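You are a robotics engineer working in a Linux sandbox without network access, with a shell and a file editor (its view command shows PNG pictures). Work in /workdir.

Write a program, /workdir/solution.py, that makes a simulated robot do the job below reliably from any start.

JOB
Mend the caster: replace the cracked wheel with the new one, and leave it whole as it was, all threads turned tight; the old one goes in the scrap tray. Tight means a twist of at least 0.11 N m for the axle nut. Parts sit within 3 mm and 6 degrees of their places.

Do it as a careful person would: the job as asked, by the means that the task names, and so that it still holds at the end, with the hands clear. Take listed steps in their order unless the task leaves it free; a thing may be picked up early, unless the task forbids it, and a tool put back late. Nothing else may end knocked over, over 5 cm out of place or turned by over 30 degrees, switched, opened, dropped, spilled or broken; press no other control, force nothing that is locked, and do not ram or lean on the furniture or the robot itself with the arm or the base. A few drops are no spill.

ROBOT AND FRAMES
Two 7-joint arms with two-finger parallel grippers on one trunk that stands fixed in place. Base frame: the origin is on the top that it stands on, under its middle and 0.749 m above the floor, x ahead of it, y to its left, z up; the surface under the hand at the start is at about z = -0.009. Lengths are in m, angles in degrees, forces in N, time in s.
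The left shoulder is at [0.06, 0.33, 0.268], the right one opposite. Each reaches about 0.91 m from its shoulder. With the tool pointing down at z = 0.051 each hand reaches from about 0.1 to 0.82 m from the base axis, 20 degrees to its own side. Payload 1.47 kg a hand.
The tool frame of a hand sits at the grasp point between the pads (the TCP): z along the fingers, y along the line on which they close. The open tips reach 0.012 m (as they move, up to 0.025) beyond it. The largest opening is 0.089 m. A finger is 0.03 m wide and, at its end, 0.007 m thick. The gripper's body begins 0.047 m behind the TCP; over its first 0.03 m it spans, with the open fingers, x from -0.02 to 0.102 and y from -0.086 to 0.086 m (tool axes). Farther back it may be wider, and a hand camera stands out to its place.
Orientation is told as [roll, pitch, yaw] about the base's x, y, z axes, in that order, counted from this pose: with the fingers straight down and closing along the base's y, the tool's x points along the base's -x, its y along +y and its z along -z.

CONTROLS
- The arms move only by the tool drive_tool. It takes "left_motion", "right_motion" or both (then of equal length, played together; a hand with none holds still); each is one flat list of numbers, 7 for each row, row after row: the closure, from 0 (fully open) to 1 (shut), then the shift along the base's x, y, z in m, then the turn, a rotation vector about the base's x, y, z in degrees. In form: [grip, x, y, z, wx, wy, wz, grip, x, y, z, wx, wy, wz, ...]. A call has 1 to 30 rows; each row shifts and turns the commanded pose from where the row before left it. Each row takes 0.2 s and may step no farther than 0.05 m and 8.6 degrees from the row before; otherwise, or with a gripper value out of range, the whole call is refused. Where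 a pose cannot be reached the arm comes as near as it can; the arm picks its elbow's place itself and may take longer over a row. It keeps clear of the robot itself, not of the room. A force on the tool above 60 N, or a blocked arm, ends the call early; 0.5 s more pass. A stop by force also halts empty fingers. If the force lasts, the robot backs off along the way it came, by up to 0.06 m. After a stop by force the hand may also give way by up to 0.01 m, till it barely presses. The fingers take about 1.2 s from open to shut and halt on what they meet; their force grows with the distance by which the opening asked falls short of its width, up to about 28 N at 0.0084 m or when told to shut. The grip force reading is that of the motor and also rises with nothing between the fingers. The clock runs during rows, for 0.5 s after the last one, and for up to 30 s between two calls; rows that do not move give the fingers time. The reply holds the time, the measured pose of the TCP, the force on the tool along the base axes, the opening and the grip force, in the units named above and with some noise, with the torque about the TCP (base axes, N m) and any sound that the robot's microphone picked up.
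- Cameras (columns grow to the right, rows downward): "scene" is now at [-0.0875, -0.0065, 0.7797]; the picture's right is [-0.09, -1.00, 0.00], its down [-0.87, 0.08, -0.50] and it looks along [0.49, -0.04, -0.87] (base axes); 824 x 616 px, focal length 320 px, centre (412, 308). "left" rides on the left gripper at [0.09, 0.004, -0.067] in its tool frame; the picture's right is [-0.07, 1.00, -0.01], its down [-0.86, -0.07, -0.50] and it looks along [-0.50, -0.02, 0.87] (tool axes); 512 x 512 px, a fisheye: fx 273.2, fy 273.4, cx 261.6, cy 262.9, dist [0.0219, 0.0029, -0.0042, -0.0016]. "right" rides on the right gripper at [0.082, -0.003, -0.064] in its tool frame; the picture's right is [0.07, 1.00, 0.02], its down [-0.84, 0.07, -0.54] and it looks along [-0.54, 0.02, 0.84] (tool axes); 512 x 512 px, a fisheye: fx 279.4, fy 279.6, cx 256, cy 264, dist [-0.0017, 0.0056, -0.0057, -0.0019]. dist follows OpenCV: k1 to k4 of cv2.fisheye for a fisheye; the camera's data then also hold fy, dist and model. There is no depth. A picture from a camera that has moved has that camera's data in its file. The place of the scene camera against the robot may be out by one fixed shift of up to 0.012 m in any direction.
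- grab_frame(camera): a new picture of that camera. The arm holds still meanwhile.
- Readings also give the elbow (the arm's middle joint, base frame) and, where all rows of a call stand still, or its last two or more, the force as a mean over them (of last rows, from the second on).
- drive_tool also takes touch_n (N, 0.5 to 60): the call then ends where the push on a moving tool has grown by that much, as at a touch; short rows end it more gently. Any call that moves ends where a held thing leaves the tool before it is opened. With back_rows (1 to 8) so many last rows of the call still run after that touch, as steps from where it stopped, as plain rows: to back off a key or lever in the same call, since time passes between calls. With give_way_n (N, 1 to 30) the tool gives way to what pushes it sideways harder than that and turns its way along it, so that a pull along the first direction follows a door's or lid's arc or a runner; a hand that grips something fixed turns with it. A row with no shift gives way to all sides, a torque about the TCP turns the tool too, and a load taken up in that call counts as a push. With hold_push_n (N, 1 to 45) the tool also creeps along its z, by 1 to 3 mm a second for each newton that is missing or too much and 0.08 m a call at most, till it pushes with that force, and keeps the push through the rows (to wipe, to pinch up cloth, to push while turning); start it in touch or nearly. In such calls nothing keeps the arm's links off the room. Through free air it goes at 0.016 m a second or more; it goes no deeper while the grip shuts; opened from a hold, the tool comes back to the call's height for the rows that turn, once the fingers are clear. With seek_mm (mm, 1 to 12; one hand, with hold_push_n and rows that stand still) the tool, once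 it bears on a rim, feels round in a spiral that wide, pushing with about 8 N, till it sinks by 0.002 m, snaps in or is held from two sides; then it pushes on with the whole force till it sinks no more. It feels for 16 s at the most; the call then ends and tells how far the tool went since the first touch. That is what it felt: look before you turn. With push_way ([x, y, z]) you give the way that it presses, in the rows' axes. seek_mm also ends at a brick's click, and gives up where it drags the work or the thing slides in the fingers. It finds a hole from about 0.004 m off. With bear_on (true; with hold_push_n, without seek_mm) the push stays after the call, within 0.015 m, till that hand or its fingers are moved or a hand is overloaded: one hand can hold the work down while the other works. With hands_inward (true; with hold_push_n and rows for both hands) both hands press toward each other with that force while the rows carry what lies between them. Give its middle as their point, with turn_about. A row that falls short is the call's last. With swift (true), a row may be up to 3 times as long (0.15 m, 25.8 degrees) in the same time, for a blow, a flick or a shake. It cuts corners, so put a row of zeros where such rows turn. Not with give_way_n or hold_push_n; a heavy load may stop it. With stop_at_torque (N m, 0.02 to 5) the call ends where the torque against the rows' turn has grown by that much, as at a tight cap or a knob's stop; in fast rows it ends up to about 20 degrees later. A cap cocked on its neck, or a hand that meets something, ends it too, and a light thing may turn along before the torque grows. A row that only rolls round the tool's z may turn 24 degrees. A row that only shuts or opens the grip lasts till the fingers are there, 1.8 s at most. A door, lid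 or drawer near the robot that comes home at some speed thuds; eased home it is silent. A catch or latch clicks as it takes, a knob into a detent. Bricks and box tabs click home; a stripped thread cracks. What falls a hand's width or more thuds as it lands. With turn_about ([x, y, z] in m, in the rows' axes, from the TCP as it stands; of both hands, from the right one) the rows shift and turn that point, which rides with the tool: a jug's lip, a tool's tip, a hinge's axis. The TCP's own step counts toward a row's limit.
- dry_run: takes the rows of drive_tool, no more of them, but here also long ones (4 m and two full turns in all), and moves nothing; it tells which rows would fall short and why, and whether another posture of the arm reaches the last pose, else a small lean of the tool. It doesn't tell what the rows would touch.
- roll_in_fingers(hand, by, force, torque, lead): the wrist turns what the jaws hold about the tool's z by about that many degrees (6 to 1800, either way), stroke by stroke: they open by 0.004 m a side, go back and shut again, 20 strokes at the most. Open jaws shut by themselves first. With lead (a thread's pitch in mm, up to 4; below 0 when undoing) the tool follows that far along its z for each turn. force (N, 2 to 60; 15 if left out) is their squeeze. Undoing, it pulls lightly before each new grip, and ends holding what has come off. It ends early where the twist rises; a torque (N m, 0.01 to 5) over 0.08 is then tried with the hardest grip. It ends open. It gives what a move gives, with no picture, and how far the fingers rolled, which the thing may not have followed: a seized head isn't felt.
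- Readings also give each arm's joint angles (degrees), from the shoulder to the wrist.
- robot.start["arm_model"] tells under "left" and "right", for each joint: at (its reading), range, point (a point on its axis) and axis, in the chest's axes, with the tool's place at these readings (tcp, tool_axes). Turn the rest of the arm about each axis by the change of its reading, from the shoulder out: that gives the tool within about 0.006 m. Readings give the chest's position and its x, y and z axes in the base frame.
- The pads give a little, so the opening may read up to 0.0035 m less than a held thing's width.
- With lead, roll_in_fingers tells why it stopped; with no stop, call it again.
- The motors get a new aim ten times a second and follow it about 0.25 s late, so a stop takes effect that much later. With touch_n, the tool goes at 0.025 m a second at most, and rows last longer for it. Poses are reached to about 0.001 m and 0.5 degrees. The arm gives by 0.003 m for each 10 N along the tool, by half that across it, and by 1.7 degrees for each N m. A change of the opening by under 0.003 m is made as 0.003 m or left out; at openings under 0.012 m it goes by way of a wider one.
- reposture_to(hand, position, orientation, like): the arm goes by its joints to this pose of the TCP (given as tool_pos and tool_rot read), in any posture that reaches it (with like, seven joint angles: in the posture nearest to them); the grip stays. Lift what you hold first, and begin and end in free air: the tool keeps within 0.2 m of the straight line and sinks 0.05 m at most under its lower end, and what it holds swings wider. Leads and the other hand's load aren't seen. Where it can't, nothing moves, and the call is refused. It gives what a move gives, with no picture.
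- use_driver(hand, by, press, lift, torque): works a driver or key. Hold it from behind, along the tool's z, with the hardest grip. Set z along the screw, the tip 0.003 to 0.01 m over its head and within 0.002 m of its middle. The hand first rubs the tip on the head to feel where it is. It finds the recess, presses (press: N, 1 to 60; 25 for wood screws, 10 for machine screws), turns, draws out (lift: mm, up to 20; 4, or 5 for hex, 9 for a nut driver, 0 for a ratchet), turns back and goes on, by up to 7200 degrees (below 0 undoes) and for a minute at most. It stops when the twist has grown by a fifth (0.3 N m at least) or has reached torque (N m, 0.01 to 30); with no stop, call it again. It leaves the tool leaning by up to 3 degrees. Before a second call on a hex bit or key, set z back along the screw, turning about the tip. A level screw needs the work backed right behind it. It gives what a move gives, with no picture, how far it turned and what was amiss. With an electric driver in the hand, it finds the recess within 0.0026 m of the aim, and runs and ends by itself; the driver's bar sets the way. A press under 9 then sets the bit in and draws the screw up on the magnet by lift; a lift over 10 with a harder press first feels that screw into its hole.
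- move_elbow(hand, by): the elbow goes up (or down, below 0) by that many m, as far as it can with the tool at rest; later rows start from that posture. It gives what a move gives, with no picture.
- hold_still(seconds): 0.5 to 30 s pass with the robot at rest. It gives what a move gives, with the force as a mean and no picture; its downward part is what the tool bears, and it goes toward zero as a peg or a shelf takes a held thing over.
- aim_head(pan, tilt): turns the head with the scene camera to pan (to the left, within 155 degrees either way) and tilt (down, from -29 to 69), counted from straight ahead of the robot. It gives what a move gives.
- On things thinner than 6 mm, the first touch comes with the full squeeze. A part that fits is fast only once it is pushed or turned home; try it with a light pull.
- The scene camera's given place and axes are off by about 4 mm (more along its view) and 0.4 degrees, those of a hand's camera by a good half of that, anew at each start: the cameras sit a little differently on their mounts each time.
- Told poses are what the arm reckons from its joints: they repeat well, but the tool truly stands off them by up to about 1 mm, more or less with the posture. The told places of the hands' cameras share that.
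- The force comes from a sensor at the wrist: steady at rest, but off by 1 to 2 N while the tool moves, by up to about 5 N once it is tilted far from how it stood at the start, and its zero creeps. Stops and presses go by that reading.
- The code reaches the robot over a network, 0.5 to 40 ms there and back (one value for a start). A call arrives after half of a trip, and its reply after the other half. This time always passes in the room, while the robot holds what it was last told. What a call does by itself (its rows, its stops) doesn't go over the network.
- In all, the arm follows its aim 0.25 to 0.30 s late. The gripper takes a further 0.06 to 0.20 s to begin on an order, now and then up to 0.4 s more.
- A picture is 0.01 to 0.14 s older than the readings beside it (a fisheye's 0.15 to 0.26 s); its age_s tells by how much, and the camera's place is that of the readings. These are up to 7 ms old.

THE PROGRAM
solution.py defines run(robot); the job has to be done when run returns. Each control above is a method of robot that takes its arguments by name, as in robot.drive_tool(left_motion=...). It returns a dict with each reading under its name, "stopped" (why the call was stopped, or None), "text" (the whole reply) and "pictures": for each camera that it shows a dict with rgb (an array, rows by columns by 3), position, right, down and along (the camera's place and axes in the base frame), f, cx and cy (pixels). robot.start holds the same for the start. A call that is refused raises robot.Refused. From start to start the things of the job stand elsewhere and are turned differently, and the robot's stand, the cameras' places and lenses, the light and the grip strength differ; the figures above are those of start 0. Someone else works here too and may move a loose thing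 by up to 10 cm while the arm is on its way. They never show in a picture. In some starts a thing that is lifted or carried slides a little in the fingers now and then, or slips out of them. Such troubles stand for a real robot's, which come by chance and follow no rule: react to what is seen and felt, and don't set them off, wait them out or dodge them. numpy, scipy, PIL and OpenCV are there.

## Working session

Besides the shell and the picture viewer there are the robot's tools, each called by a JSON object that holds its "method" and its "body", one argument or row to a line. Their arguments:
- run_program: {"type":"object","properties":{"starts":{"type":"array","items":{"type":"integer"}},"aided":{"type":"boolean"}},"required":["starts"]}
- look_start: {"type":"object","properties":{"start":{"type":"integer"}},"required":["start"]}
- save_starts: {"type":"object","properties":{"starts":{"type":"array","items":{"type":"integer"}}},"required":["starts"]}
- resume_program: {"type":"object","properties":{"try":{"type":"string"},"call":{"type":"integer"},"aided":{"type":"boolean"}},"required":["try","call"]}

Start 0 reads:
clock: 0.0
left_tool_pos: [0.3798, 0.0923, 0.3872]
left_tool_rot: [0.1, 0.0, -0.1]
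left_wrist_force: [0.0, 0.0, 0.0]
left_moment: [0.0, 0.0, 0.0]
left_finger_gap: 0.0889
left_grasp_force: 0.1
left_joint angles: [45.9, -14.4, -7.8, 105.6, -2.0, 88.8, -141.7]
left_elbow: [0.049, 0.3512, 0.5651]
right_tool_pos: [0.4132, -0.2633, 0.3188]
right_tool_rot: [0.0, 0.0, 0.0]
right_wrist_force: [0.0, 0.0, 0.0]
right_moment: [0.0, 0.0, 0.0]
right_finger_gap: 0.0889
right_grasp_force: 0.0
right_joint angles: [83.7, -45.5, -50.2, 122.4, -33.3, 90.6, -136.7]
right_elbow: [0.08, -0.5192, 0.4969]
chest position: [0.0, 0.0001, 0.268]
chest axes: [[1.0, 0.0002, 0.0], [-0.0002, 1.0, 0.0], [0.0, 0.0, 1.0]]
head pan, tilt: [-5.1, 60.3]
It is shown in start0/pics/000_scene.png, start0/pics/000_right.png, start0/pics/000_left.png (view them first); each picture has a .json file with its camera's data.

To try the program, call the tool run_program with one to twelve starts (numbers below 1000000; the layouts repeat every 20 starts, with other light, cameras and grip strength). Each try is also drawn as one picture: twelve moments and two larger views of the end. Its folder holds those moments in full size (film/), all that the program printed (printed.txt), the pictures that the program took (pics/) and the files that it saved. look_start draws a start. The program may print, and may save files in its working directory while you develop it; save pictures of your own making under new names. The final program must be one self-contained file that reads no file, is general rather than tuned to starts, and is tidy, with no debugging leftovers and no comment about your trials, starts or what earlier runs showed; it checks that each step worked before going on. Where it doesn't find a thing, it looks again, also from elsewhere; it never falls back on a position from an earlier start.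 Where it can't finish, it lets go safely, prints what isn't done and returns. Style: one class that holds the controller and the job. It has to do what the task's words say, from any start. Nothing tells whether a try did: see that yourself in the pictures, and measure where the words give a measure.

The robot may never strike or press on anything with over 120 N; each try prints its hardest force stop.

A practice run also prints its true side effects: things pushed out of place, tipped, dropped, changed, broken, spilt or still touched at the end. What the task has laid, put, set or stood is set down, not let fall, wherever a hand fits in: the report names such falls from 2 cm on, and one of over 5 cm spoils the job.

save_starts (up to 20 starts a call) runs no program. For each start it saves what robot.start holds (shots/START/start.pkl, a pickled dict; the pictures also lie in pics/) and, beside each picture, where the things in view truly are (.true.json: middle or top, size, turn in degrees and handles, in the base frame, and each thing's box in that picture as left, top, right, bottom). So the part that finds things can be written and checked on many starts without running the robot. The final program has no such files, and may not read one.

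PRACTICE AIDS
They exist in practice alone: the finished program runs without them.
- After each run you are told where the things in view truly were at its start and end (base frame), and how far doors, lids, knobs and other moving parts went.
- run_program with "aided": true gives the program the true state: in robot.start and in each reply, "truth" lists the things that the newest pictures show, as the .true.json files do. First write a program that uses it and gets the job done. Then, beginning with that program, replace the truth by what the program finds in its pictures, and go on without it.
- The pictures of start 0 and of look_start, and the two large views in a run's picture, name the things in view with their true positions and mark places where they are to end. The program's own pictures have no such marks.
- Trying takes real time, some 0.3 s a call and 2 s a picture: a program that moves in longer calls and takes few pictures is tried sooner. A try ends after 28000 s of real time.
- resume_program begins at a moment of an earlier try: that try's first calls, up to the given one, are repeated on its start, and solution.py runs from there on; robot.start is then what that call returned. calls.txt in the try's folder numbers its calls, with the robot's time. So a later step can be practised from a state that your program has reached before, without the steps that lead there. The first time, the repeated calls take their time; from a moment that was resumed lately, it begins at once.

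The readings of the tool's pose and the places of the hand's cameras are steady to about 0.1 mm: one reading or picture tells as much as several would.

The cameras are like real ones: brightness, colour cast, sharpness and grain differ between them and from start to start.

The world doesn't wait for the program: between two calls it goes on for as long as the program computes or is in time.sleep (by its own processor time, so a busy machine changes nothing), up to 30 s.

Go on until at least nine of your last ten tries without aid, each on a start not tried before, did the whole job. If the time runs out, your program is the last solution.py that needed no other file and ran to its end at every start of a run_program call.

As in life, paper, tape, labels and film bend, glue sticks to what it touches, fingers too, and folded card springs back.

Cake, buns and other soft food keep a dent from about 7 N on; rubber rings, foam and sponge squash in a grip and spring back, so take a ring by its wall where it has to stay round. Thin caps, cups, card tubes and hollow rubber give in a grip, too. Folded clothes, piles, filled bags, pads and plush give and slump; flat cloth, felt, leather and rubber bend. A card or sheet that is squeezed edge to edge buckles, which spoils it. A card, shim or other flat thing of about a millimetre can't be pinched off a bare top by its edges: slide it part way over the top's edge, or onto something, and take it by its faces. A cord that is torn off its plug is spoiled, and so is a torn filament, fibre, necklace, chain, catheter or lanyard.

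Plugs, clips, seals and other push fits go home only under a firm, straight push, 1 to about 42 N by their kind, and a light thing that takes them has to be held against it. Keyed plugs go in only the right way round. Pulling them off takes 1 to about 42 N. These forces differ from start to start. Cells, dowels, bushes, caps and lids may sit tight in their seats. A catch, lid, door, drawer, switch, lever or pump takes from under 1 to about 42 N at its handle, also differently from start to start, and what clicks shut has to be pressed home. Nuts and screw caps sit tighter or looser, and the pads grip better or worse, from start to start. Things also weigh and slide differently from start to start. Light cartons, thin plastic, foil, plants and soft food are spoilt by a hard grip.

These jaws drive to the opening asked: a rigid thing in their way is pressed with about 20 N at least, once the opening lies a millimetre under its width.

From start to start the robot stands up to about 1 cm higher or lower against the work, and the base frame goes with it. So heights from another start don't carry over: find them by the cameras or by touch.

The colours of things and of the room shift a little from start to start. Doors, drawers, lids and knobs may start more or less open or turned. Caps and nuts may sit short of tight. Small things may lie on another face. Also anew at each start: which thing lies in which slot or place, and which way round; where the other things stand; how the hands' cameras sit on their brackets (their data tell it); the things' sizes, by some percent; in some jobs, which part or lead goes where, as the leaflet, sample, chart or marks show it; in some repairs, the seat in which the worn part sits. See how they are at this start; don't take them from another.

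```bash
cd /workdir && ls -laR . | head -50 && cat start0/pics/*.json && nproc && python3 -c "import cv2, scipy, numpy; print(cv2.__version__, scipy.__version__, numpy.__version__)"
```

```text
.:
total 16
drwxr-xr-x  4 agent agent 4096 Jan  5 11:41 .
drwxr-xr-x 22 root  root  4096 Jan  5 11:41 ..
drwxr-xr-x  2 agent agent 4096 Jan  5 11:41 pics
drwxr-xr-x  3 agent agent 4096 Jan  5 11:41 start0

./pics:
total 8
drwxr-xr-x 2 agent agent 4096 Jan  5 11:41 .
drwxr-xr-x 4 agent agent 4096 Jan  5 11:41 ..

./start0:
total 12
drwxr-xr-x 3 agent agent 4096 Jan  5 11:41 .
drwxr-xr-x 4 agent agent 4096 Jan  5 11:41 ..
drwxr-xr-x 2 agent agent 4096 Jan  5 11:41 pics

./start0/pics:
total 1328
drwxr-xr-x 2 agent agent   4096 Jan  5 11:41 .
drwxr-xr-x 3 agent agent   4096 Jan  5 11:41 ..
-rw-r--r-- 1 agent agent    274 Jan  1  1970 000_left.json
-rw-r--r-- 1 agent agent 372986 Jan  1  1970 000_left.png
-rw-r--r-- 1 agent agent    277 Jan  1  1970 000_right.json
-rw-r--r-- 1 agent agent 323792 Jan  1  1970 000_right.png
-rw-r--r-- 1 agent agent    200 Jan  1  1970 000_scene.json
-rw-r--r-- 1 agent agent 633810 Jan  1  1970 000_scene.png
{"position": [0.2895, 0.0965, 0.4544], "right": [0.0742, 0.9971, 0.0153], "down": [0.864, -0.072, 0.4983], "along": [0.4979, -0.0239, -0.8669], "f": 273.2, "cx": 261.6, "cy": 262.9, "fy": 273.4, "dist": [0.0219, 0.0029, -0.0042, -0.0016], "model": "fisheye", "age_s": 0.199}{"position": [0.3312, -0.2663, 0.383], "right": [-0.0706, 0.9973, -0.0202], "down": [0.8395, 0.0703, 0.5388], "along": [0.5388, 0.0212, -0.8422], "f": 279.4, "cx": 256.0, "cy": 264.0, "fy": 279.6, "dist": [-0.0017, 0.0056, -0.0057, -0.0019], "model": "fisheye", "age_s": 0.158}{"position": [-0.0875, -0.0065, 0.7797], "right": [-0.0889, -0.996, 0.0], "down": [-0.8651, 0.0772, -0.4956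], "along": [0.4936, -0.0441, -0.8686], "f": 320.1, "cx": 412.0, "cy": 308.0, "age_s": 0.107}2
4.12.0 1.16.1 2.3.5
```

View /workdir/start0/pics/000_scene.png

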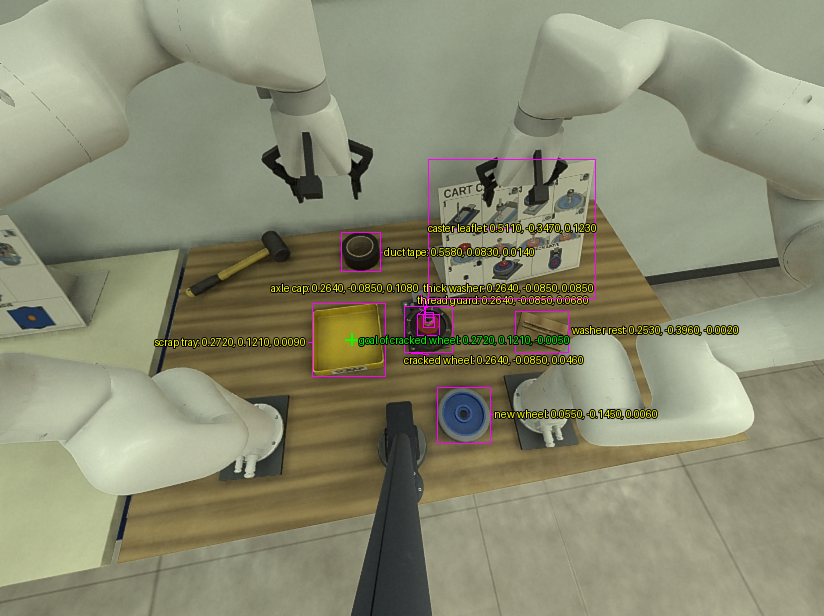

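View /workdir/start0/pics/000_right.png

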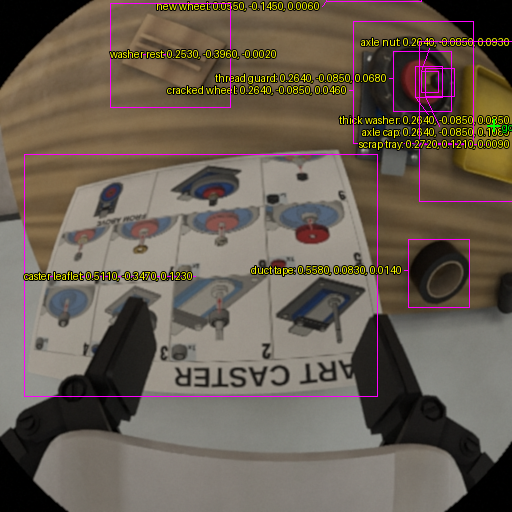

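View /workdir/start0/pics/000_left.png

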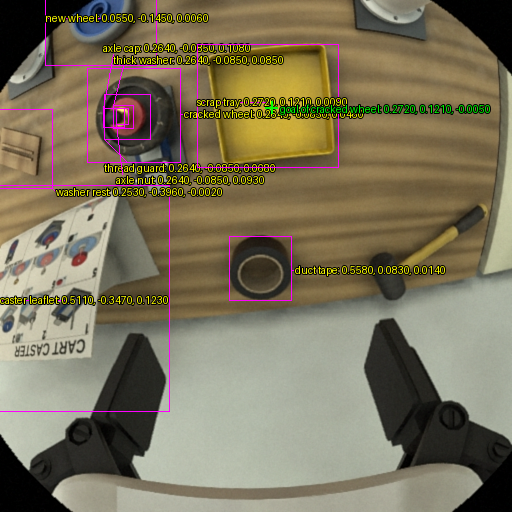

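{"method": "save_starts", "body": {
  "starts": [0,1,2,3,4,5,6,7,8,9,10,11,12,13,14,15,16,17,18,19]
}}

```text
shots/0: start.pkl, pics/000_scene.true.json, pics/000_right.true.json, pics/000_left.true.json
shots/1: start.pkl, pics/000_scene.true.json, pics/000_right.true.json, pics/000_left.true.json
shots/2: start.pkl, 
shots/3: start.pkl, pics/000_scene.true.json, pics/000_right.true.json, pics/000_left.true.json
shots/4: start.pkl, pics/000_scene.true.json, pics/000_right.true.json, pics/000_left.true.json
shots/5: start.pkl, pics/000_scene.true.json, pics/000_right.true.json, pics/000_left.true.json
shots/6: start.pkl, pics/000_scene.true.json, pics/000_right.true.json, pics/000_left.true.json
shots/7: start.pkl, pics/000_scene.true.json, pics/000_right.true.json, pics/000_left.true.json
shots/8: start.pkl, pics/000_scene.true.json, pics/000_right.true.json, pics/000_left.true.json
shots/9: start.pkl, pics/000_scene.true.json, pics/000_right.true.json, pics/000_left.true.json
shots/10: start.pkl, pics/000_scene.true.json, pics/000_right.true.json, pics/000_left.true.json
shots/11: start.pkl, pics/000_scene.true.json, pics/000_right.true.json, pics/000_left.true.json
shots/12: start.pkl, 
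shots/13: start.pkl, pics/000_scene.true.json, pics/000_right.true.json, pics/000_left.true.json
shots/14: start.pkl, pics/000_scene.true.json, pics/000_right.true.json, pics/000_left.true.json
shots/15: start.pkl, pics/000_scene.true.json, pics/000_right.true.json, pics/000_left.true.json
shots/16: start.pkl, pics/000_scene.true.json, pics/000_right.true.json, pics/000_left.true.json
shots/17: start.pkl, pics/000_scene.true.json, pics/000_right.true.json, pics/000_left.true.json
shots/18: start.pkl, pics/000_scene.true.json, pics/000_right.true.json, pics/000_left.true.json
shots/19: start.pkl, pics/000_scene.true.json, pics/000_right.true.json, pics/000_left.true.json
```

```bash
cd /workdir && ls -R shots/0 shots/2; cat shots/0/pics/000_scene.true.json; echo; cat shots/0/pics/000_left.true.json; python3 -c "
import pickle
d=pickle.load(open('shots/0/start.pkl','rb'))
for k,v in d.items():
    if k=='pictures':
        for c,p in v.items(): print(c,{a:(b.shape if a=='rgb' else b) for a,b in p.items()})
    else: print(k,repr(v))
"
```

```text
shots/0:
pics
start.pkl

shots/0/pics:
000_left.json
000_left.png
000_left.true.json
000_right.json
000_right.png
000_right.true.json
000_scene.json
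000_scene.png
000_scene.true.json

shots/2:
pics
start.pkl

shots/2/pics:
000_left.json
000_left.png
000_right.json
000_right.png
000_scene.json
000_scene.png
{"time_s": 0.0, "things": [{"name": "new wheel", "centre": [0.055, -0.145, 0.006], "size": [0.121, 0.121, 0.031], "yaw": 89.0, "tilt": 0, "foot_top_z": [-0.009, 0.022], "box": [437, 387, 490, 443]}, {"name": "thread guard", "centre": [0.264, -0.085, 0.068], "size": [0.054, 0.054, 0.012], "yaw": -86.0, "tilt": 0, "foot_top_z": [0.062, 0.074], "box": [417, 314, 439, 335]}, {"name": "thick washer", "centre": [0.264, -0.085, 0.085], "size": [0.027, 0.026, 0.004], "yaw": -86.0, "tilt": 0, "foot_top_z": [0.083, 0.087], "box": [423, 317, 434, 327]}, {"name": "axle nut", "centre": [0.264, -0.085, 0.093], "size": [0.016, 0.019, 0.011], "yaw": -86.0, "tilt": 0, "foot_top_z": [0.088, 0.098]}, {"name": "axle cap", "centre": [0.264, -0.085, 0.108], "size": [0.019, 0.019, 0.016], "yaw": -86.0, "tilt": 0, "foot_top_z": [0.1, 0.116], "box": [425, 312, 433, 322]}, {"name": "cracked wheel", "centre": [0.264, -0.085, 0.046], "size": [0.121, 0.121, 0.031], "yaw": -86.0, "tilt": 0, "foot_top_z": [0.03, 0.061], "box": [404, 306, 452, 352]}, {"name": "scrap", "top": [0.272, 0.121, -0.005], "size": [0.167, 0.167], "yaw": -87.0}, {"name": "caster leaflet", "centre": [0.511, -0.347, 0.123], "size": [0.418, 0.192, 0.264], "yaw": -80.0, "tilt": 0, "foot_top_z": [-0.009, 0.255], "box": [428, 159, 595, 298]}, {"name": "washer rest", "centre": [0.253, -0.396, -0.002], "size": [0.081, 0.126, 0.015], "yaw": -27.0, "tilt": 0, "foot_top_z": [-0.009, 0.006], "box": [515, 311, 568, 352]}, {"name": "scrap tray", "centre": [0.272, 0.121, 0.009], "size": [0.173, 0.173, 0.037], "yaw": -87.0, "tilt": 0, "foot_top_z": [-0.009, 0.028], "box": [312, 303, 385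, 376]}, {"name": "duct tape", "centre": [0.558, 0.083, 0.014], "size": [0.112, 0.112, 0.047], "yaw": -82.0, "tilt": 180, "foot_top_z": [-0.009, 0.038], "box": [341, 232, 380, 271]}]}
{"time_s": 0.0, "things": [{"name": "new wheel", "centre": [0.055, -0.145, 0.006], "size": [0.121, 0.121, 0.031], "yaw": 89.0, "tilt": 0, "foot_top_z": [-0.009, 0.022], "box": [45, -34, 156, 65]}, {"name": "thread guard", "centre": [0.264, -0.085, 0.068], "size": [0.054, 0.054, 0.012], "yaw": -86.0, "tilt": 0, "foot_top_z": [0.062, 0.074], "box": [104, 94, 150, 139]}, {"name": "thick washer", "centre": [0.264, -0.085, 0.085], "size": [0.027, 0.026, 0.004], "yaw": -86.0, "tilt": 0, "foot_top_z": [0.083, 0.087], "box": [113, 105, 133, 128]}, {"name": "axle nut", "centre": [0.264, -0.085, 0.093], "size": [0.016, 0.019, 0.011], "yaw": -86.0, "tilt": 0, "foot_top_z": [0.088, 0.098], "box": [116, 108, 128, 124]}, {"name": "axle cap", "centre": [0.264, -0.085, 0.108], "size": [0.019, 0.019, 0.016], "yaw": -86.0, "tilt": 0, "foot_top_z": [0.1, 0.116], "box": [103, 108, 124, 127]}, {"name": "cracked wheel", "centre": [0.264, -0.085, 0.046], "size": [0.121, 0.121, 0.031], "yaw": -86.0, "tilt": 0, "foot_top_z": [0.03, 0.061], "box": [87, 68, 180, 162]}, {"name": "scrap", "top": [0.272, 0.121, -0.005], "size": [0.167, 0.167], "yaw": -87.0}, {"name": "caster leaflet", "centre": [0.511, -0.347, 0.123], "size": [0.418, 0.192, 0.264], "yaw": -80.0, "tilt": 0, "foot_top_z": [-0.009, 0.255], "box": [-36, 185, 169, 411]}, {"name": "washer rest", "centre": [0.253, -0.396, -0.002], "size": [0.081, 0.126, 0.015], "yaw": -27.0, "tilt": 0, "foot_top_z": [-0.009, 0.006], "box": [-11, 109, 52, 188]}, {"name": "scrap tray", "centre": [0.272, 0.121, 0.009], "size": [0.173, 0.173, 0.037], "yaw": -87.0, "tilt": 0, "foot_top_z":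 [-0.009, 0.028], "box": [197, 44, 338, 167]}, {"name": "duct tape", "centre": [0.558, 0.083, 0.014], "size": [0.112, 0.112, 0.047], "yaw": -82.0, "tilt": 180, "foot_top_z": [-0.009, 0.038], "box": [229, 236, 291, 300]}]}stopped None
text 'clock: 0.0\nleft_tool_pos: [0.3798, 0.0923, 0.3872]\nleft_tool_rot: [0.1, 0.0, -0.1]\nleft_wrist_force: [0.0, 0.0, 0.0]\nleft_moment: [0.0, 0.0, 0.0]\nleft_finger_gap: 0.0889\nleft_grasp_force: 0.1\nleft_joint angles: [45.9, -14.4, -7.8, 105.6, -2.0, 88.8, -141.7]\nleft_elbow: [0.049, 0.3512, 0.5651]\nright_tool_pos: [0.4132, -0.2633, 0.3188]\nright_tool_rot: [0.0, 0.0, 0.0]\nright_wrist_force: [0.0, 0.0, 0.0]\nright_moment: [0.0, 0.0, 0.0]\nright_finger_gap: 0.0889\nright_grasp_force: 0.0\nright_joint angles: [83.7, -45.5, -50.2, 122.4, -33.3, 90.6, -136.7]\nright_elbow: [0.08, -0.5192, 0.4969]\nchest position: [0.0, 0.0001, 0.268]\nchest axes: [[1.0, 0.0002, 0.0], [-0.0002, 1.0, 0.0], [0.0, 0.0, 1.0]]\nhead pan, tilt: [-5.1, 60.3]'
clock 0.0
left_tool_pos [0.3798, 0.0923, 0.3872]
left_tool_rot [0.1, 0.0, -0.1]
left_wrist_force [0.0, 0.0, 0.0]
left_moment [0.0, 0.0, 0.0]
left_finger_gap 0.0889
left_grasp_force 0.1
left_joint angles [45.9, -14.4, -7.8, 105.6, -2.0, 88.8, -141.7]
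left_elbow [0.049, 0.3512, 0.5651]
right_tool_pos [0.4132, -0.2633, 0.3188]
right_tool_rot [0.0, 0.0, 0.0]
right_wrist_force [0.0, 0.0, 0.0]
right_moment [0.0, 0.0, 0.0]
right_finger_gap 0.0889
right_grasp_force 0.0
right_joint angles [83.7, -45.5, -50.2, 122.4, -33.3, 90.6, -136.7]
right_elbow [0.08, -0.5192, 0.4969]
chest position [0.0, 0.0001, 0.268]
chest axes [[1.0, 0.0002, 0.0], [-0.0002, 1.0, 0.0], [0.0, 0.0, 1.0]]
head pan, tilt [-5.1, 60.3]
scene {'position': array([-0.0875, -0.0065,  0.7797]), 'right': array([-0.0889, -0.996 ,  0.    ]), 'down': array([-0.8651,  0.0772, -0.4956]), 'along': array([ 0.4936, -0.0441, -0.8686]), 'f': 320.1, 'cx': 412.0, 'cy': 308.0, 'age_s': 0.107, 'rgb': (616, 824, 3)}
right {'position': array([ 0.3312, -0.2663,  0.383 ]), 'right': array([-0.0706,  0.9973, -0.0202]), 'down': array([0.8395, 0.0703, 0.5388]), 'along': array([ 0.5388,  0.0212, -0.8422]), 'f': 279.4, 'cx': 256.0, 'cy': 264.0, 'fy': 279.6, 'dist': array([-0.0017,  0.0056, -0.0057, -0.0019]), 'model': 'fisheye', 'age_s': 0.158, 'rgb': (512, 512, 3)}
left {'position': array([0.2895, 0.0965, 0.4544]), 'right': array([0.0742, 0.9971, 0.0153]), 'down': array([ 0.864 , -0.072 ,  0.4983]), 'along': array([ 0.4979, -0.0239, -0.8669]), 'f': 273.2, 'cx': 261.6, 'cy': 262.9, 'fy': 273.4, 'dist': array([ 0.0219,  0.0029, -0.0042, -0.0016]), 'model': 'fisheye', 'age_s': 0.199, 'rgb': (512, 512, 3)}
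arm_model {'left': {'at': [45.93, -14.41, -7.76, 105.63, -2.0, 88.77, -141.65], 'range': [[-175.0, 175.0], [-116.0, 118.0], [-175.0, 175.0], [-3.0, 181.0], [-175.0, 175.0], [-95.0, 178.0], [-175.0, 175.0]], 'point': [[0.06, 0.33, 0.0], [0.06, 0.33, 0.0], [0.0093, 0.3824, 0.2838], [0.0494, 0.3511, 0.2968], [0.3206, 0.1391, 0.3662], [0.3206, 0.1391, 0.3662], [0.38, 0.092, 0.269]], 'axis': [[0.0, 0.0, -1.0], [0.7185, 0.6955, 0.0], [0.173, -0.1788, -0.9686], [0.621, 0.7831, -0.0336], [-0.7829, 0.6217, 0.0235], [0.6219, 0.7831, 0.0012], [0.0008, -0.0022, 1.0]], 'slides': [False, False, False, False, False, False, False], 'tcp': [0.3799, 0.0923, 0.1192], 'tool_axes': [[-1.0, 0.0019, 0.0008], [0.0019, 1.0, 0.0022], [-0.0008, 0.0022, -1.0]]}, 'right': {'at': [83.72, -45.55, -50.2, 122.38, -33.26, 90.6, -136.74], 'range': [[-175.0, 175.0], [-116.0, 118.0], [-175.0, 175.0], [-3.0, 181.0], [-175.0, 175.0], [-95.0, 178.0], [-175.0, 175.0]], 'point': [[0.06, -0.33, 0.0], [0.06, -0.33, 0.0], [0.0371, -0.5379, 0.2052], [0.0798, -0.5189, 0.2292], [0.3578, -0.3156, 0.2977], [0.3578, -0.3156, 0.2977], [0.4132, -0.2635, 0.2008]], 'axis': [[0.0, 0.0, 1.0], [-0.994, 0.1094, 0.0], [-0.0781, -0.7095, 0.7003], [-0.5774, 0.6049, 0.5484], [0.7282, 0.6853, 0.0108], [-0.6853, 0.7282, 0.0001], [0.0002, 0.0003, -1.0]], 'slides': [False, False, False, False, False, False, False], 'tcp': [0.4132, -0.2635, 0.051], 'tool_axes': [[-1.0, 0.0, -0.0002], [0.0, 1.0, 0.0003], [0.0002, 0.0003, -1.0]]}}
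```

```bash
cd /workdir && mkdir -p v && python3 -c "
import pickle,numpy as np,cv2
for g in range(5):
    ims=[]
    for s in range(4*g,4*g+4):
        d=pickle.load(open(f'shots/{s}/start.pkl','rb'))
        im=d['pictures']['scene']['rgb'][:,:,::-1].copy()
        cv2.putText(im,str(s),(10,30),0,1,(0,0,255),2)
        ims.append(im)
    cv2.imwrite(f'v/scenes{g}.png',np.vstack([np.hstack(ims[:2]),np.hstack(ims[2:])]))
"
```

```text
(no output)
```

View /workdir/v/scenes0.png

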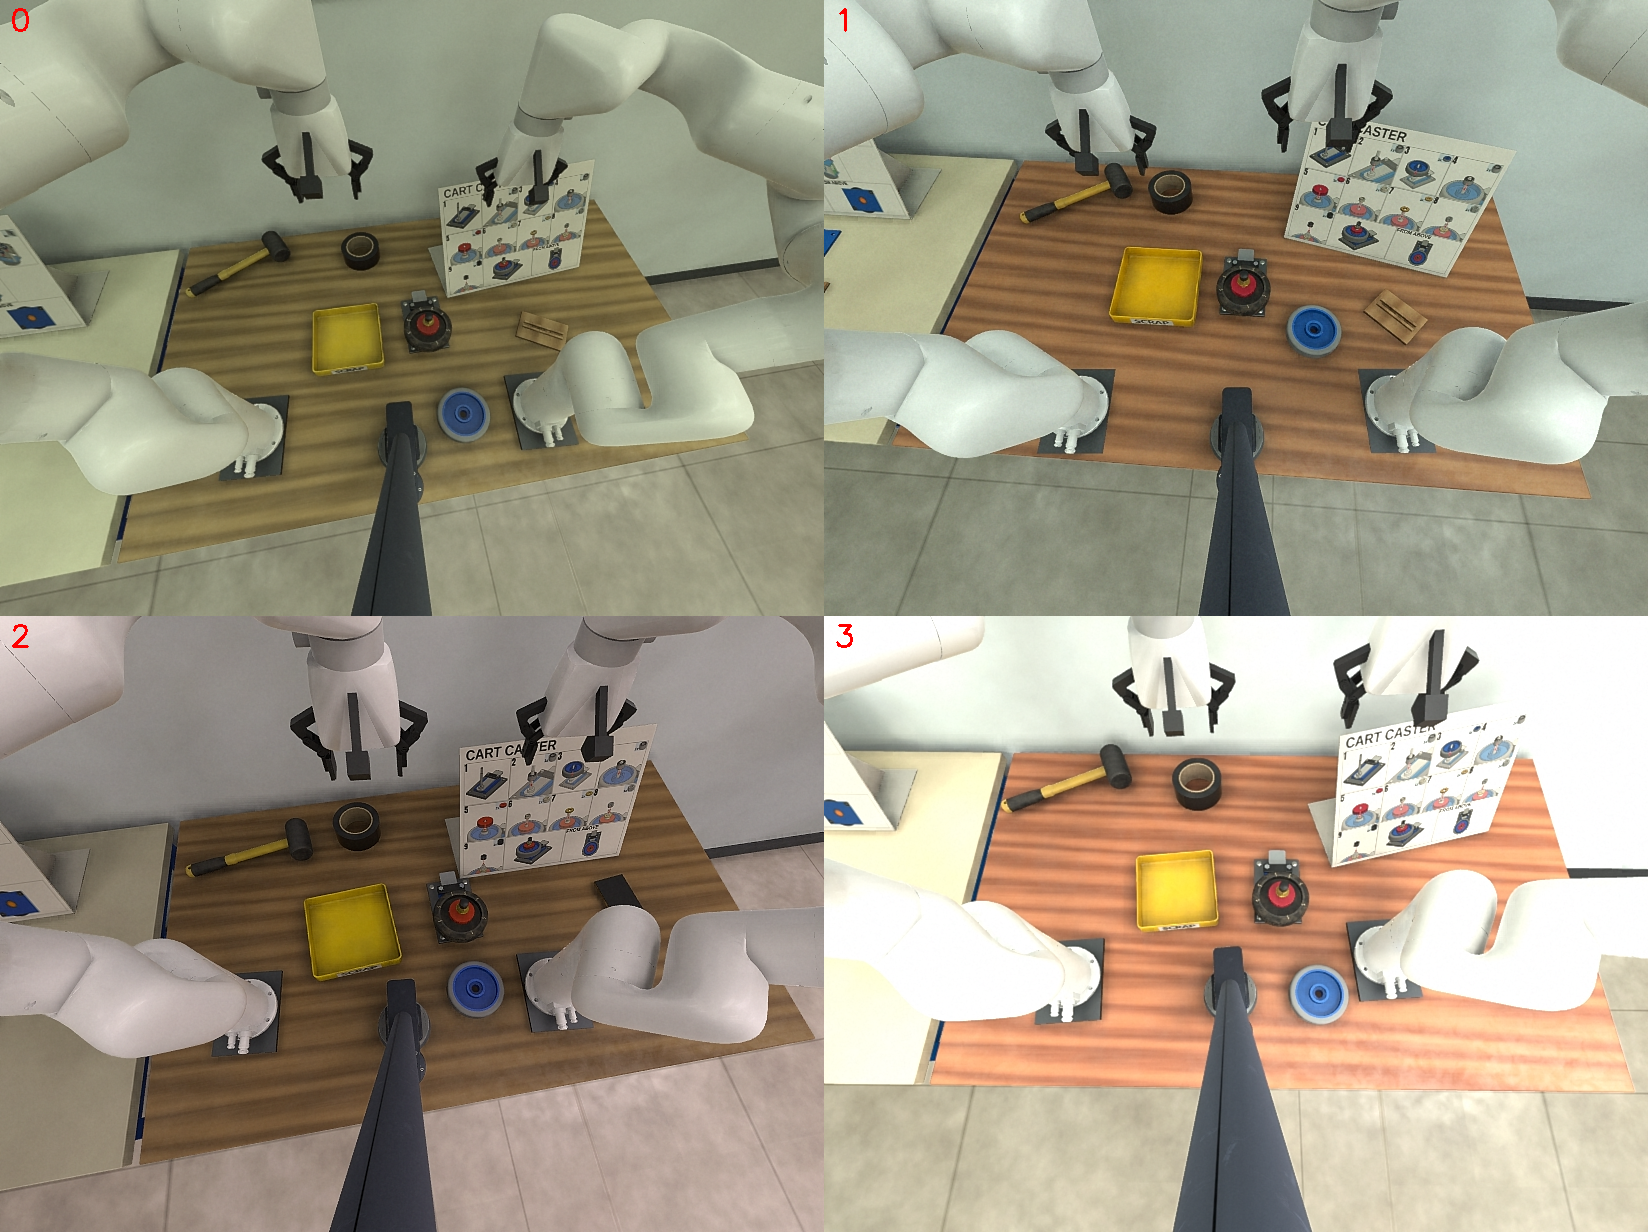

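View /workdir/v/scenes1.png

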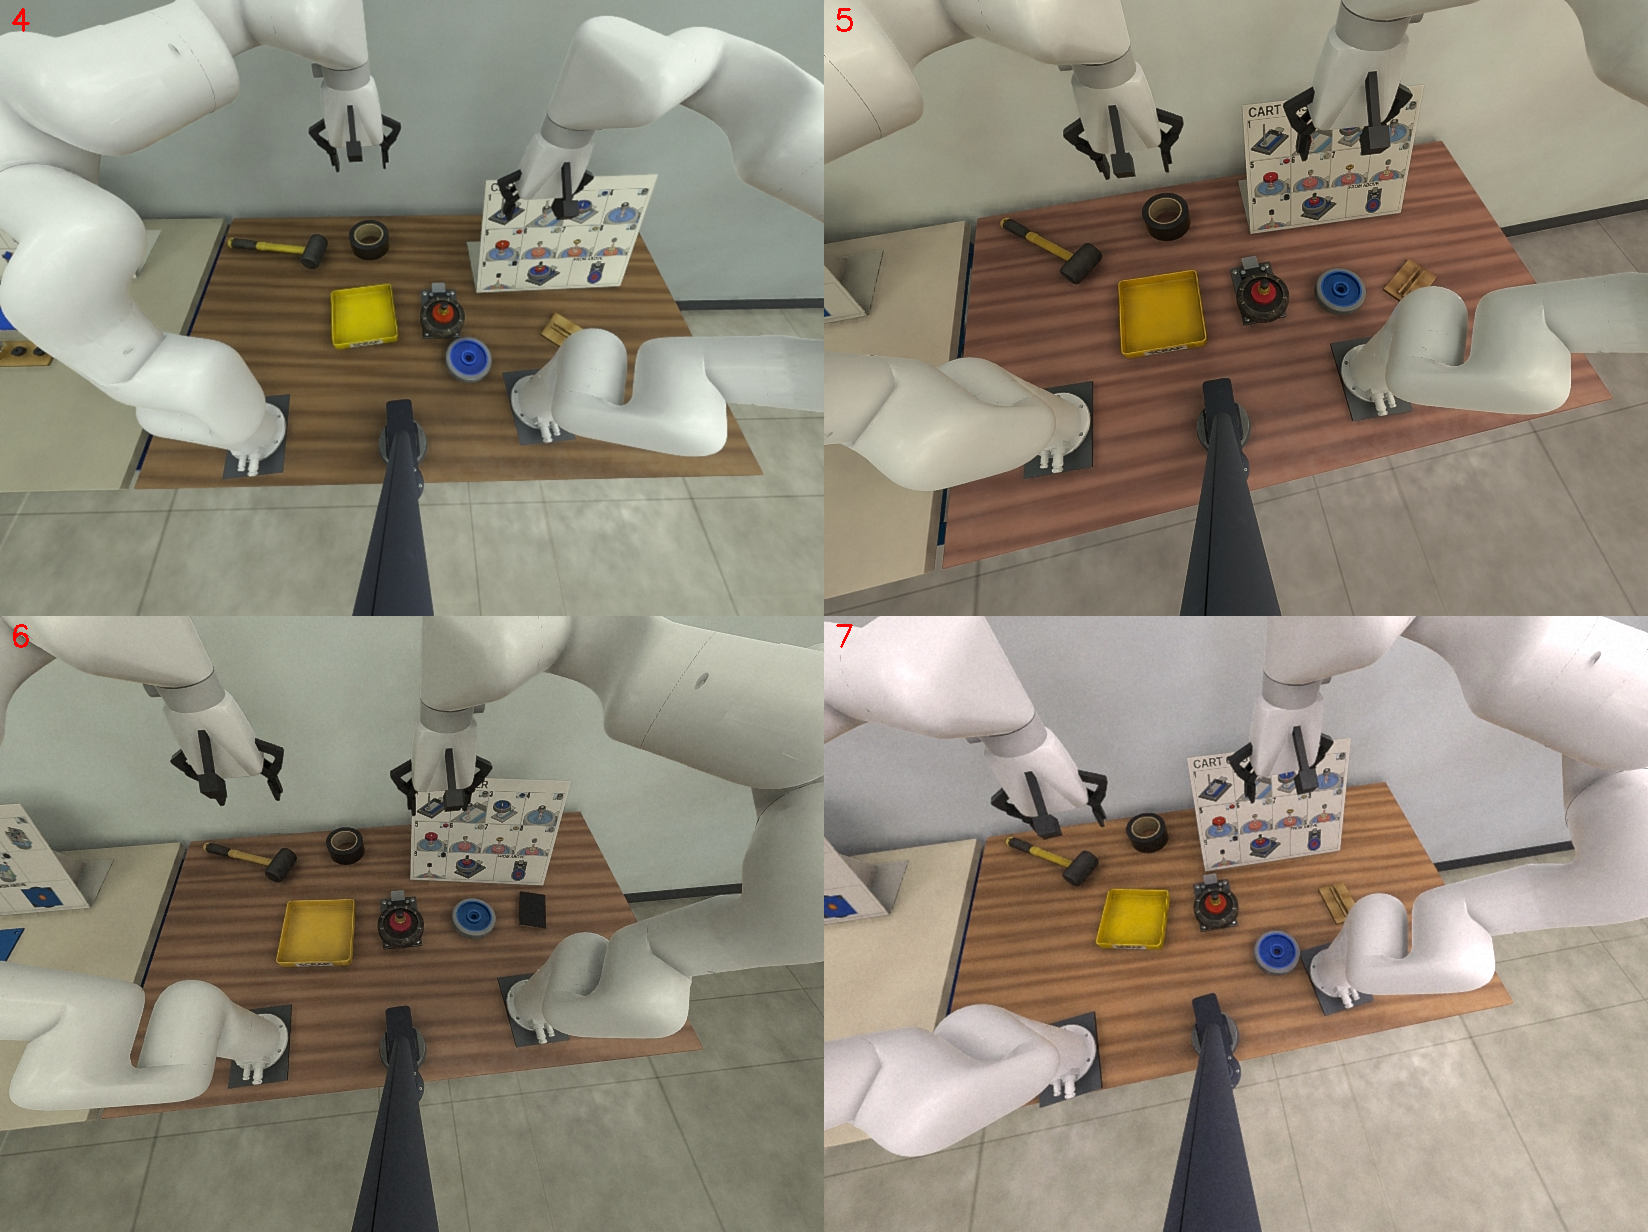

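```bash
cd /workdir && cat > tr.py <<'E'
import json,glob,pickle
def truth(s):
    T={}
    for f in sorted(glob.glob(f'shots/{s}/pics/*.true.json')):
        for t in json.load(open(f))['things']: T[t['name']]=t
    return T
def start(s): return pickle.load(open(f'shots/{s}/start.pkl','rb'))
E
python3 -c "
from tr import *
for s in range(20):
    T=truth(s)
    print('--',s, [n for n in T if not any(k in n for k in ['wheel','guard','washer','axle','scrap','leaflet'])])
    for n,t in T.items():
        if any(k in n for k in ['wheel','rest','tray','leaflet']): print('  ',n[:9],t.get('centre'),t['size'],t['yaw'],end=';')
    print()
    for n,t in T.items():
        if any(k in n for k in ['guard','k washer','axle','cracked']): print('  ',n[-5:],t['size'],t['foot_top_z'],end=';')
    print()
" | sed 's/0\./\./g; s/, /,/g'
```

```text
-- 0 ['duct tape']
   new wheel [.055,-.145,.006] [.121,.121,.031] 89.0;   cracked w [.264,-.085,.046] [.121,.121,.031] -86.0;   caster le [.511,-.347,.123] [.418,.192,.264] -8.0;   washer re [.253,-.396,-.002] [.081,.126,.015] -27.0;   scrap tra [.272,.121,.009] [.173,.173,.037] -87.0;
   guard [.054,.054,.012] [.062,.074];   asher [.027,.026,.004] [.083,.087];   e nut [.016,.019,.011] [.088,.098];   e cap [.019,.019,.016] [.1,.116];   wheel [.121,.121,.031] [.03,.061];
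-- 1 ['duct tape','rubber mallet']
   new wheel [.224,-.172,.015] [.122,.122,.031] 164.0;   cracked w [.307,-.015,.055] [.122,.122,.031] -94.0;   scrap tra [.339,.185,.018] [.191,.191,.037] -94.0;   caster le [.522,-.348,.129] [.411,.188,.26] -107.0;
   guard [.054,.054,.012] [.071,.083];   asher [.027,.026,.004] [.092,.096];   e nut [.017,.019,.011] [.097,.107];   e cap [.019,.019,.016] [.109,.125];   wheel [.122,.122,.031] [.039,.07];
-- 2 []


-- 3 ['duct tape','rubber mallet']
   new wheel [-.011,-.178,.005] [.119,.119,.03] -75.0;   cracked w [.188,-.118,.045] [.119,.119,.03] -95.0;   scrap tra [.237,.103,.008] [.172,.172,.036] -88.0;   caster le [.402,-.433,.115] [.396,.182,.25] -8.0;
   guard [.053,.053,.011] [.061,.072];   asher [.027,.025,.004] [.081,.085];   e nut [.016,.019,.01] [.085,.096];   e cap [.019,.019,.015] [.098,.113];   wheel [.119,.119,.03] [.029,.06];
-- 4 ['duct tape','rubber mallet']
   new wheel [.18,-.182,.014] [.116,.116,.03] -93.0;   cracked w [.286,-.129,.052] [.116,.116,.03] -95.0;   caster le [.469,-.465,.133] [.424,.195,.268] -93.0;   scrap tra [.332,.077,.015] [.168,.168,.033] -87.0;   washer re [.218,-.467,.007] [.085,.126,.016] -45.0;
   guard [.052,.052,.011] [.068,.079];   asher [.026,.025,.004] [.087,.091];   e nut [.016,.018,.01] [.092,.102];   e cap [.019,.019,.015] [.104,.119];   wheel [.116,.116,.03] [.037,.067];
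-- 5 ['duct tape','rubber mallet']
   new wheel [.261,-.319,.008] [.117,.117,.03] -22.0;   cracked w [.256,-.128,.047] [.117,.117,.03] -87.0;   scrap tra [.272,.103,.01] [.185,.185,.034] -89.0;   caster le [.565,-.347,.123] [.413,.189,.261] -9.0;
   guard [.053,.053,.011] [.063,.074];   asher [.026,.025,.004] [.082,.086];   e nut [.016,.018,.01] [.087,.097];   e cap [.019,.019,.015] [.099,.114];   wheel [.117,.117,.03] [.032,.062];
-- 6 ['rubber mallet']
   new wheel [.317,-.238,.011] [.122,.122,.031] 97.0;   cracked w [.298,-.031,.051] [.122,.122,.031] -92.0;   caster le [.538,-.297,.124] [.407,.186,.257] -101.0;   scrap tra [.33,.196,.012] [.192,.192,.034] -96.0;
   guard [.055,.055,.012] [.068,.079];   asher [.027,.026,.004] [.088,.092];   e nut [.017,.019,.011] [.093,.104];   e cap [.02,.02,.016] [.106,.122];   wheel [.122,.122,.031] [.035,.067];
-- 7 ['rubber mallet','duct tape']
   new wheel [.153,-.206,.006] [.118,.118,.03] -85.0;   cracked w [.305,-.088,.045] [.118,.118,.03] -96.0;   scrap tra [.357,.129,.008] [.168,.168,.033] -109.0;   caster le [.537,-.314,.125] [.423,.194,.267] -96.0;   washer re [.247,-.433,-.001] [.077,.119,.015] -89.0;
   guard [.053,.053,.011] [.061,.073];   asher [.026,.025,.004] [.081,.085];   e nut [.016,.019,.01] [.086,.096];   e cap [.019,.019,.015] [.098,.113];   wheel [.118,.118,.03] [.03,.06];
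-- 8 []
   new wheel [.327,-.329,.01] [.118,.118,.03] 86.0;   cracked w [.295,-.138,.048] [.118,.118,.03] -85.0;   caster le [.601,-.358,.134] [.441,.202,.278] -85.0;   scrap tra [.303,.092,.011] [.17,.17,.034] -88.0;   washer re [.289,-.521,.002] [.083,.122,.016] -32.0;
   guard [.053,.053,.011] [.065,.076];   asher [.027,.025,.004] [.084,.088];   e nut [.016,.019,.01] [.089,.1];   e cap [.019,.019,.015] [.101,.117];   wheel [.118,.118,.03] [.033,.064];
-- 9 ['duct tape']
   new wheel [.188,-.21,.014] [.121,.121,.031] 163.0;   cracked w [.222,-.054,.054] [.121,.121,.031] -96.0;   caster le [.475,-.322,.141] [.451,.207,.285] -103.0;   scrap tra [.271,.154,.016] [.18,.18,.035] -95.0;
   guard [.054,.054,.012] [.07,.082];   asher [.027,.026,.004] [.091,.095];   e nut [.017,.019,.011] [.096,.106];   e cap [.019,.019,.016] [.108,.124];   wheel [.121,.121,.031] [.038,.07];
-- 10 ['duct tape','rubber mallet']
   new wheel [.163,-.093,.005] [.118,.118,.03] 121.0;   cracked w [.278,-.026,.044] [.118,.118,.03] -93.0;   scrap tra [.315,.183,.009] [.17,.17,.037] -101.0;   caster le [.468,-.296,.119] [.406,.186,.256] -101.0;   washer re [.237,-.385,-.002] [.082,.12,.016] -86.0;
   guard [.053,.053,.011] [.06,.071];   pacer [.018,.017,.008] [.071,.08];   asher [.026,.025,.004] [.08,.083];   e nut [.016,.018,.01] [.084,.095];   e cap [.019,.019,.015] [.097,.112];   wheel [.118,.118,.03] [.029,.059];
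-- 11 ['rubber mallet','duct tape']
   new wheel [.291,-.126,.013] [.116,.116,.03] -83.0;   cracked w [.245,.031,.051] [.116,.116,.03] -85.0;   caster le [.483,-.181,.124] [.397,.182,.251] -87.0;
   guard [.052,.052,.011] [.067,.078];   pacer [.018,.017,.008] [.078,.086];   asher [.026,.025,.004] [.086,.09];   e nut [.016,.018,.01] [.091,.101];   e cap [.019,.019,.015] [.103,.118];   wheel [.116,.116,.03] [.036,.066];
-- 12 []


-- 13 ['duct tape','rubber mallet']
   new wheel [.25,-.356,.008] [.122,.122,.031] -143.0;   cracked w [.232,-.17,.048] [.122,.122,.031] -9.0;   caster le [.482,-.402,.127] [.428,.196,.27] -88.0;   scrap tra [.25,.06,.01] [.186,.186,.035] -93.0;   washer re [.194,-.552,.0] [.081,.124,.014] -146.0;
   guard [.055,.055,.012] [.065,.076];   asher [.027,.026,.004] [.085,.089];   e nut [.017,.019,.011] [.09,.101];   e cap [.02,.02,.016] [.103,.118];   wheel [.122,.122,.031] [.032,.064];
-- 14 ['duct tape','rubber mallet']
   new wheel [.28,-.157,.006] [.124,.124,.032] 173.0;   cracked w [.302,-.02,.047] [.124,.124,.032] -87.0;   caster le [.579,-.172,.131] [.445,.204,.281] -94.0;   scrap tra [.318,.207,.009] [.167,.167,.036] -86.0;   washer re [.352,-.36,-.001] [.081,.122,.016] -7.0;
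   guard [.055,.055,.012] [.064,.076];   asher [.028,.026,.004] [.085,.089];   e nut [.017,.019,.011] [.089,.1];   e cap [.02,.02,.016] [.102,.118];   wheel [.124,.124,.032] [.031,.063];
-- 15 []
   new wheel [.214,-.35,.009] [.12,.12,.031] -155.0;   cracked w [.242,-.185,.048] [.12,.12,.031] -9.0;   caster le [.511,-.369,.131] [.435,.199,.275] -81.0;   washer re [.272,-.567,.001] [.081,.128,.015] -55.0;   scrap tra [.262,.028,.011] [.192,.192,.034] -94.0;
   guard [.054,.054,.012] [.065,.076];   pacer [.018,.017,.009] [.076,.085];   asher [.027,.026,.004] [.085,.089];   e nut [.016,.019,.011] [.09,.1];   e cap [.019,.019,.015] [.102,.117];   wheel [.12,.12,.031] [.033,.064];
-- 16 ['duct tape','rubber mallet']
   new wheel [.188,-.17,.012] [.115,.115,.03] 32.0;   cracked w [.215,-.021,.05] [.115,.115,.03] -91.0;   caster le [.447,-.348,.13] [.418,.192,.264] -83.0;   scrap tra [.25,.187,.015] [.176,.176,.036] -101.0;
   guard [.052,.052,.011] [.066,.077];   asher [.026,.025,.004] [.085,.089];   e nut [.016,.018,.01] [.09,.1];   e cap [.018,.018,.015] [.102,.117];   wheel [.115,.115,.03] [.035,.065];
-- 17 ['duct tape','rubber mallet']
   new wheel [.236,-.355,.007] [.12,.12,.031] 5.0;   cracked w [.224,-.191,.047] [.12,.12,.031] -96.0;   caster le [.49,-.481,.129] [.434,.199,.274] -97.0;   scrap tra [.272,.032,.009] [.187,.187,.034] -89.0;   washer re [.128,-.486,-.001] [.08,.117,.014] -91.0;
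   guard [.054,.054,.012] [.063,.075];   pacer [.018,.017,.009] [.075,.083];   asher [.027,.026,.004] [.083,.087];   e nut [.016,.019,.011] [.088,.099];   e cap [.019,.019,.015] [.1,.116];   wheel [.12,.12,.031] [.031,.062];
-- 18 []
   new wheel [.236,-.302,.009] [.117,.117,.03] -49.0;   cracked w [.264,-.105,.048] [.117,.117,.03] -94.0;   caster le [.494,-.38,.122] [.404,.185,.255] -108.0;   scrap tra [.304,.126,.011] [.172,.172,.034] -94.0;   washer re [.238,-.487,.002] [.079,.123,.014] -88.0;
   guard [.052,.052,.011] [.063,.075];   asher [.026,.025,.004] [.083,.087];   e nut [.016,.018,.01] [.088,.098];   e cap [.019,.019,.015] [.1,.115];   wheel [.117,.117,.03] [.033,.062];
-- 19 ['duct tape','rubber mallet']
   new wheel [.326,.212,.008] [.118,.118,.03] -8.0;   cracked w [.292,-.021,.047] [.118,.118,.03] -92.0;   caster le [.577,-.206,.128] [.427,.196,.27] -86.0;   scrap tra [.341,-.183,.01] [.178,.178,.032] -78.0;   washer re [.246,-.377,.001] [.074,.126,.015] -106.0;
   guard [.053,.053,.011] [.063,.074];   asher [.026,.025,.004] [.083,.087];   e nut [.016,.019,.01] [.088,.098];   e cap [.019,.019,.015] [.1,.115];   wheel [.118,.118,.03] [.032,.062];
```

```bash
cd /workdir && python3 -c "
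import pickle,numpy as np,cv2
ims=[]
for s in range(8,20):
    d=pickle.load(open(f'shots/{s}/start.pkl','rb'))
    im=d['pictures']['scene']['rgb'][130:480,200:680,::-1].copy()
    cv2.putText(im,str(s),(10,30),0,1,(0,0,255),2)
    ims.append(im)
cv2.imwrite(f'v/a.png',np.vstack([np.hstack(ims[i:i+3]) for i in range(0,12,3)]))
for s in range(20):
    d=pickle.load(open(f'shots/{s}/start.pkl','rb'))
    print(s,d['left_tool_pos'],d['left_tool_rot'],d['right_tool_pos'],d['right_tool_rot'],d['head pan, tilt'],d['pictures']['scene']['position'],d['pictures']['scene']['f'], d['arm_model']['right']['point'][0])
"
```

```text
0 [0.3798, 0.0923, 0.3872] [0.1, 0.0, -0.1] [0.4132, -0.2633, 0.3188] [0.0, 0.0, 0.0] [-5.1, 60.3] [-0.0875 -0.0065  0.7797] 320.1 [0.06, -0.33, 0.0]
1 [0.4108, 0.2125, 0.3142] [-0.1, 0.0, 0.0] [0.3736, -0.1182, 0.3941] [0.0, 0.0, 0.0] [-0.5, 63.4] [-9.140e-02 -6.000e-04  7.759e-01] 359.7 [0.06, -0.33, 0.0]
2 [0.3193, 0.0256, 0.3848] [0.0, 0.0, 0.0] [0.3673, -0.2807, 0.3453] [0.0, 0.1, 0.0] [-4.1, 66.3] [-0.0958 -0.0046  0.7725] 351.4 [0.06, -0.33, 0.0]
3 [0.388, 0.0503, 0.3135] [0.0, 0.1, 0.0] [0.314, -0.2343, 0.3813] [0.0, 0.0, 0.0] [-3.9, 71.7] [-0.104  -0.0038  0.7669] 370.2 [0.06, -0.33, 0.0]
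4 [0.5017, 0.0345, 0.361] [0.0, 0.0, 0.0] [0.3569, -0.2945, 0.3349] [0.0, 0.0, 0.0] [-5.8, 60.1] [-0.0872 -0.0074  0.78  ] 312.4 [0.06, -0.33, 0.0]
5 [0.3843, 0.0765, 0.3378] [0.1, 0.0, 0.0] [0.3195, -0.2262, 0.39] [0.0, 0.0, 0.0] [-9.6, 64.6] [-0.094  -0.0111  0.7744] 361.5 [0.06, -0.33, 0.0]
6 [0.4092, 0.2164, 0.4046] [0.0, 0.0, 0.1] [0.3722, -0.1214, 0.374] [0.0, 0.0, 0.0] [-7.5, 61.9] [-0.0899 -0.0092  0.7777] 308.5 [0.06, -0.33, 0.0]
7 [0.3667, 0.1374, 0.3579] [0.0, -0.1, 0.0] [0.322, -0.2224, 0.3795] [0.0, 0.1, 0.0] [-17.1, 64.0] [-0.0953 -0.0199  0.7752] 312.7 [0.06, -0.33, 0.0]
8 [0.3185, 0.0342, 0.3969] [0.0, 0.0, 0.0] [0.3879, -0.2522, 0.3232] [0.0, -0.2, 0.1] [-18.9, 63.0] [-0.0946 -0.0224  0.7764] 328.0 [0.06, -0.33, 0.0]
9 [0.3675, 0.1368, 0.4069] [0.0, -0.1, 0.1] [0.3708, -0.1276, 0.3445] [0.0, -0.2, -0.1] [-5.0, 63.9] [-0.0924 -0.006   0.7752] 326.9 [0.06, -0.33, 0.0]
10 [0.4183, 0.1979, 0.2948] [0.0, 0.0, 0.0] [0.3802, -0.0951, 0.3081] [0.0, 0.0, -0.1] [12.7, 67.4] [-0.0988  0.0139  0.7713] 357.1 [0.06, -0.33, 0.0]
11 [0.4242, 0.3917, 0.3905] [0.0, 0.1, -0.2] [0.3913, 0.0039, 0.3854] [0.0, 0.0, 0.1] [7.2, 64.1] [-0.0929  0.0084  0.7751] 399.3 [0.06, -0.33, 0.0]
12 [0.3362, 0.2007, 0.3639] [0.0, 0.0, 0.0] [0.3746, -0.1134, 0.3615] [0.0, 0.0, 0.0] [-10.3, 61.2] [-0.0895 -0.0128  0.7786] 391.6 [0.06, -0.33, 0.0]
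13 [0.489, 0.0296, 0.3702] [0.0, 0.1, -0.1] [0.3571, -0.4081, 0.3813] [0.0, 0.0, 0.0] [-17.7, 65.5] [-0.0975 -0.0199  0.7735] 383.4 [0.06, -0.33, 0.0]
14 [0.4045, 0.2251, 0.3183] [0.0, 0.0, -0.1] [0.373, -0.1187, 0.3161] [0.1, 0.0, -0.1] [-4.7, 62.2] [-0.09   -0.0056  0.7773] 336.0 [0.06, -0.33, 0.0]
15 [0.3188, -0.0317, 0.4026] [0.0, 0.0, -0.1] [0.4213, -0.4919, 0.3279] [0.0, 0.1, -0.1] [-17.2, 60.9] [-0.0912 -0.0214  0.779 ] 340.6 [0.06, -0.33, 0.0]
16 [0.3182, 0.2282, 0.3861] [0.0, 0.0, 0.0] [0.3696, -0.1289, 0.3686] [0.0, 0.0, 0.1] [6.6, 66.5] [-0.0964  0.0074  0.7722] 349.6 [0.06, -0.33, 0.0]
17 [0.3859, -0.0652, 0.3095] [0.0, 0.0, -0.1] [0.4513, -0.4758, 0.3005] [0.1, 0.0, 0.2] [-23.5, 65.0] [-0.0993 -0.0264  0.774 ] 330.7 [0.06, -0.33, 0.0]
18 [0.3172, 0.0433, 0.3919] [0.0, 0.0, 0.0] [0.3707, -0.2775, 0.3652] [0.0, 0.0, 0.0] [-19.9, 64.7] [-0.0973 -0.0228  0.7743] 316.7 [0.06, -0.33, 0.0]
19 [0.4439, 0.128, 0.2901] [0.1, 0.1, 0.0] [0.3841, -0.2585, 0.3471] [0.0, 0.0, -0.1] [-3.5, 60.3] [-0.0873 -0.0044  0.7797] 414.4 [0.06, -0.33, 0.0]
```

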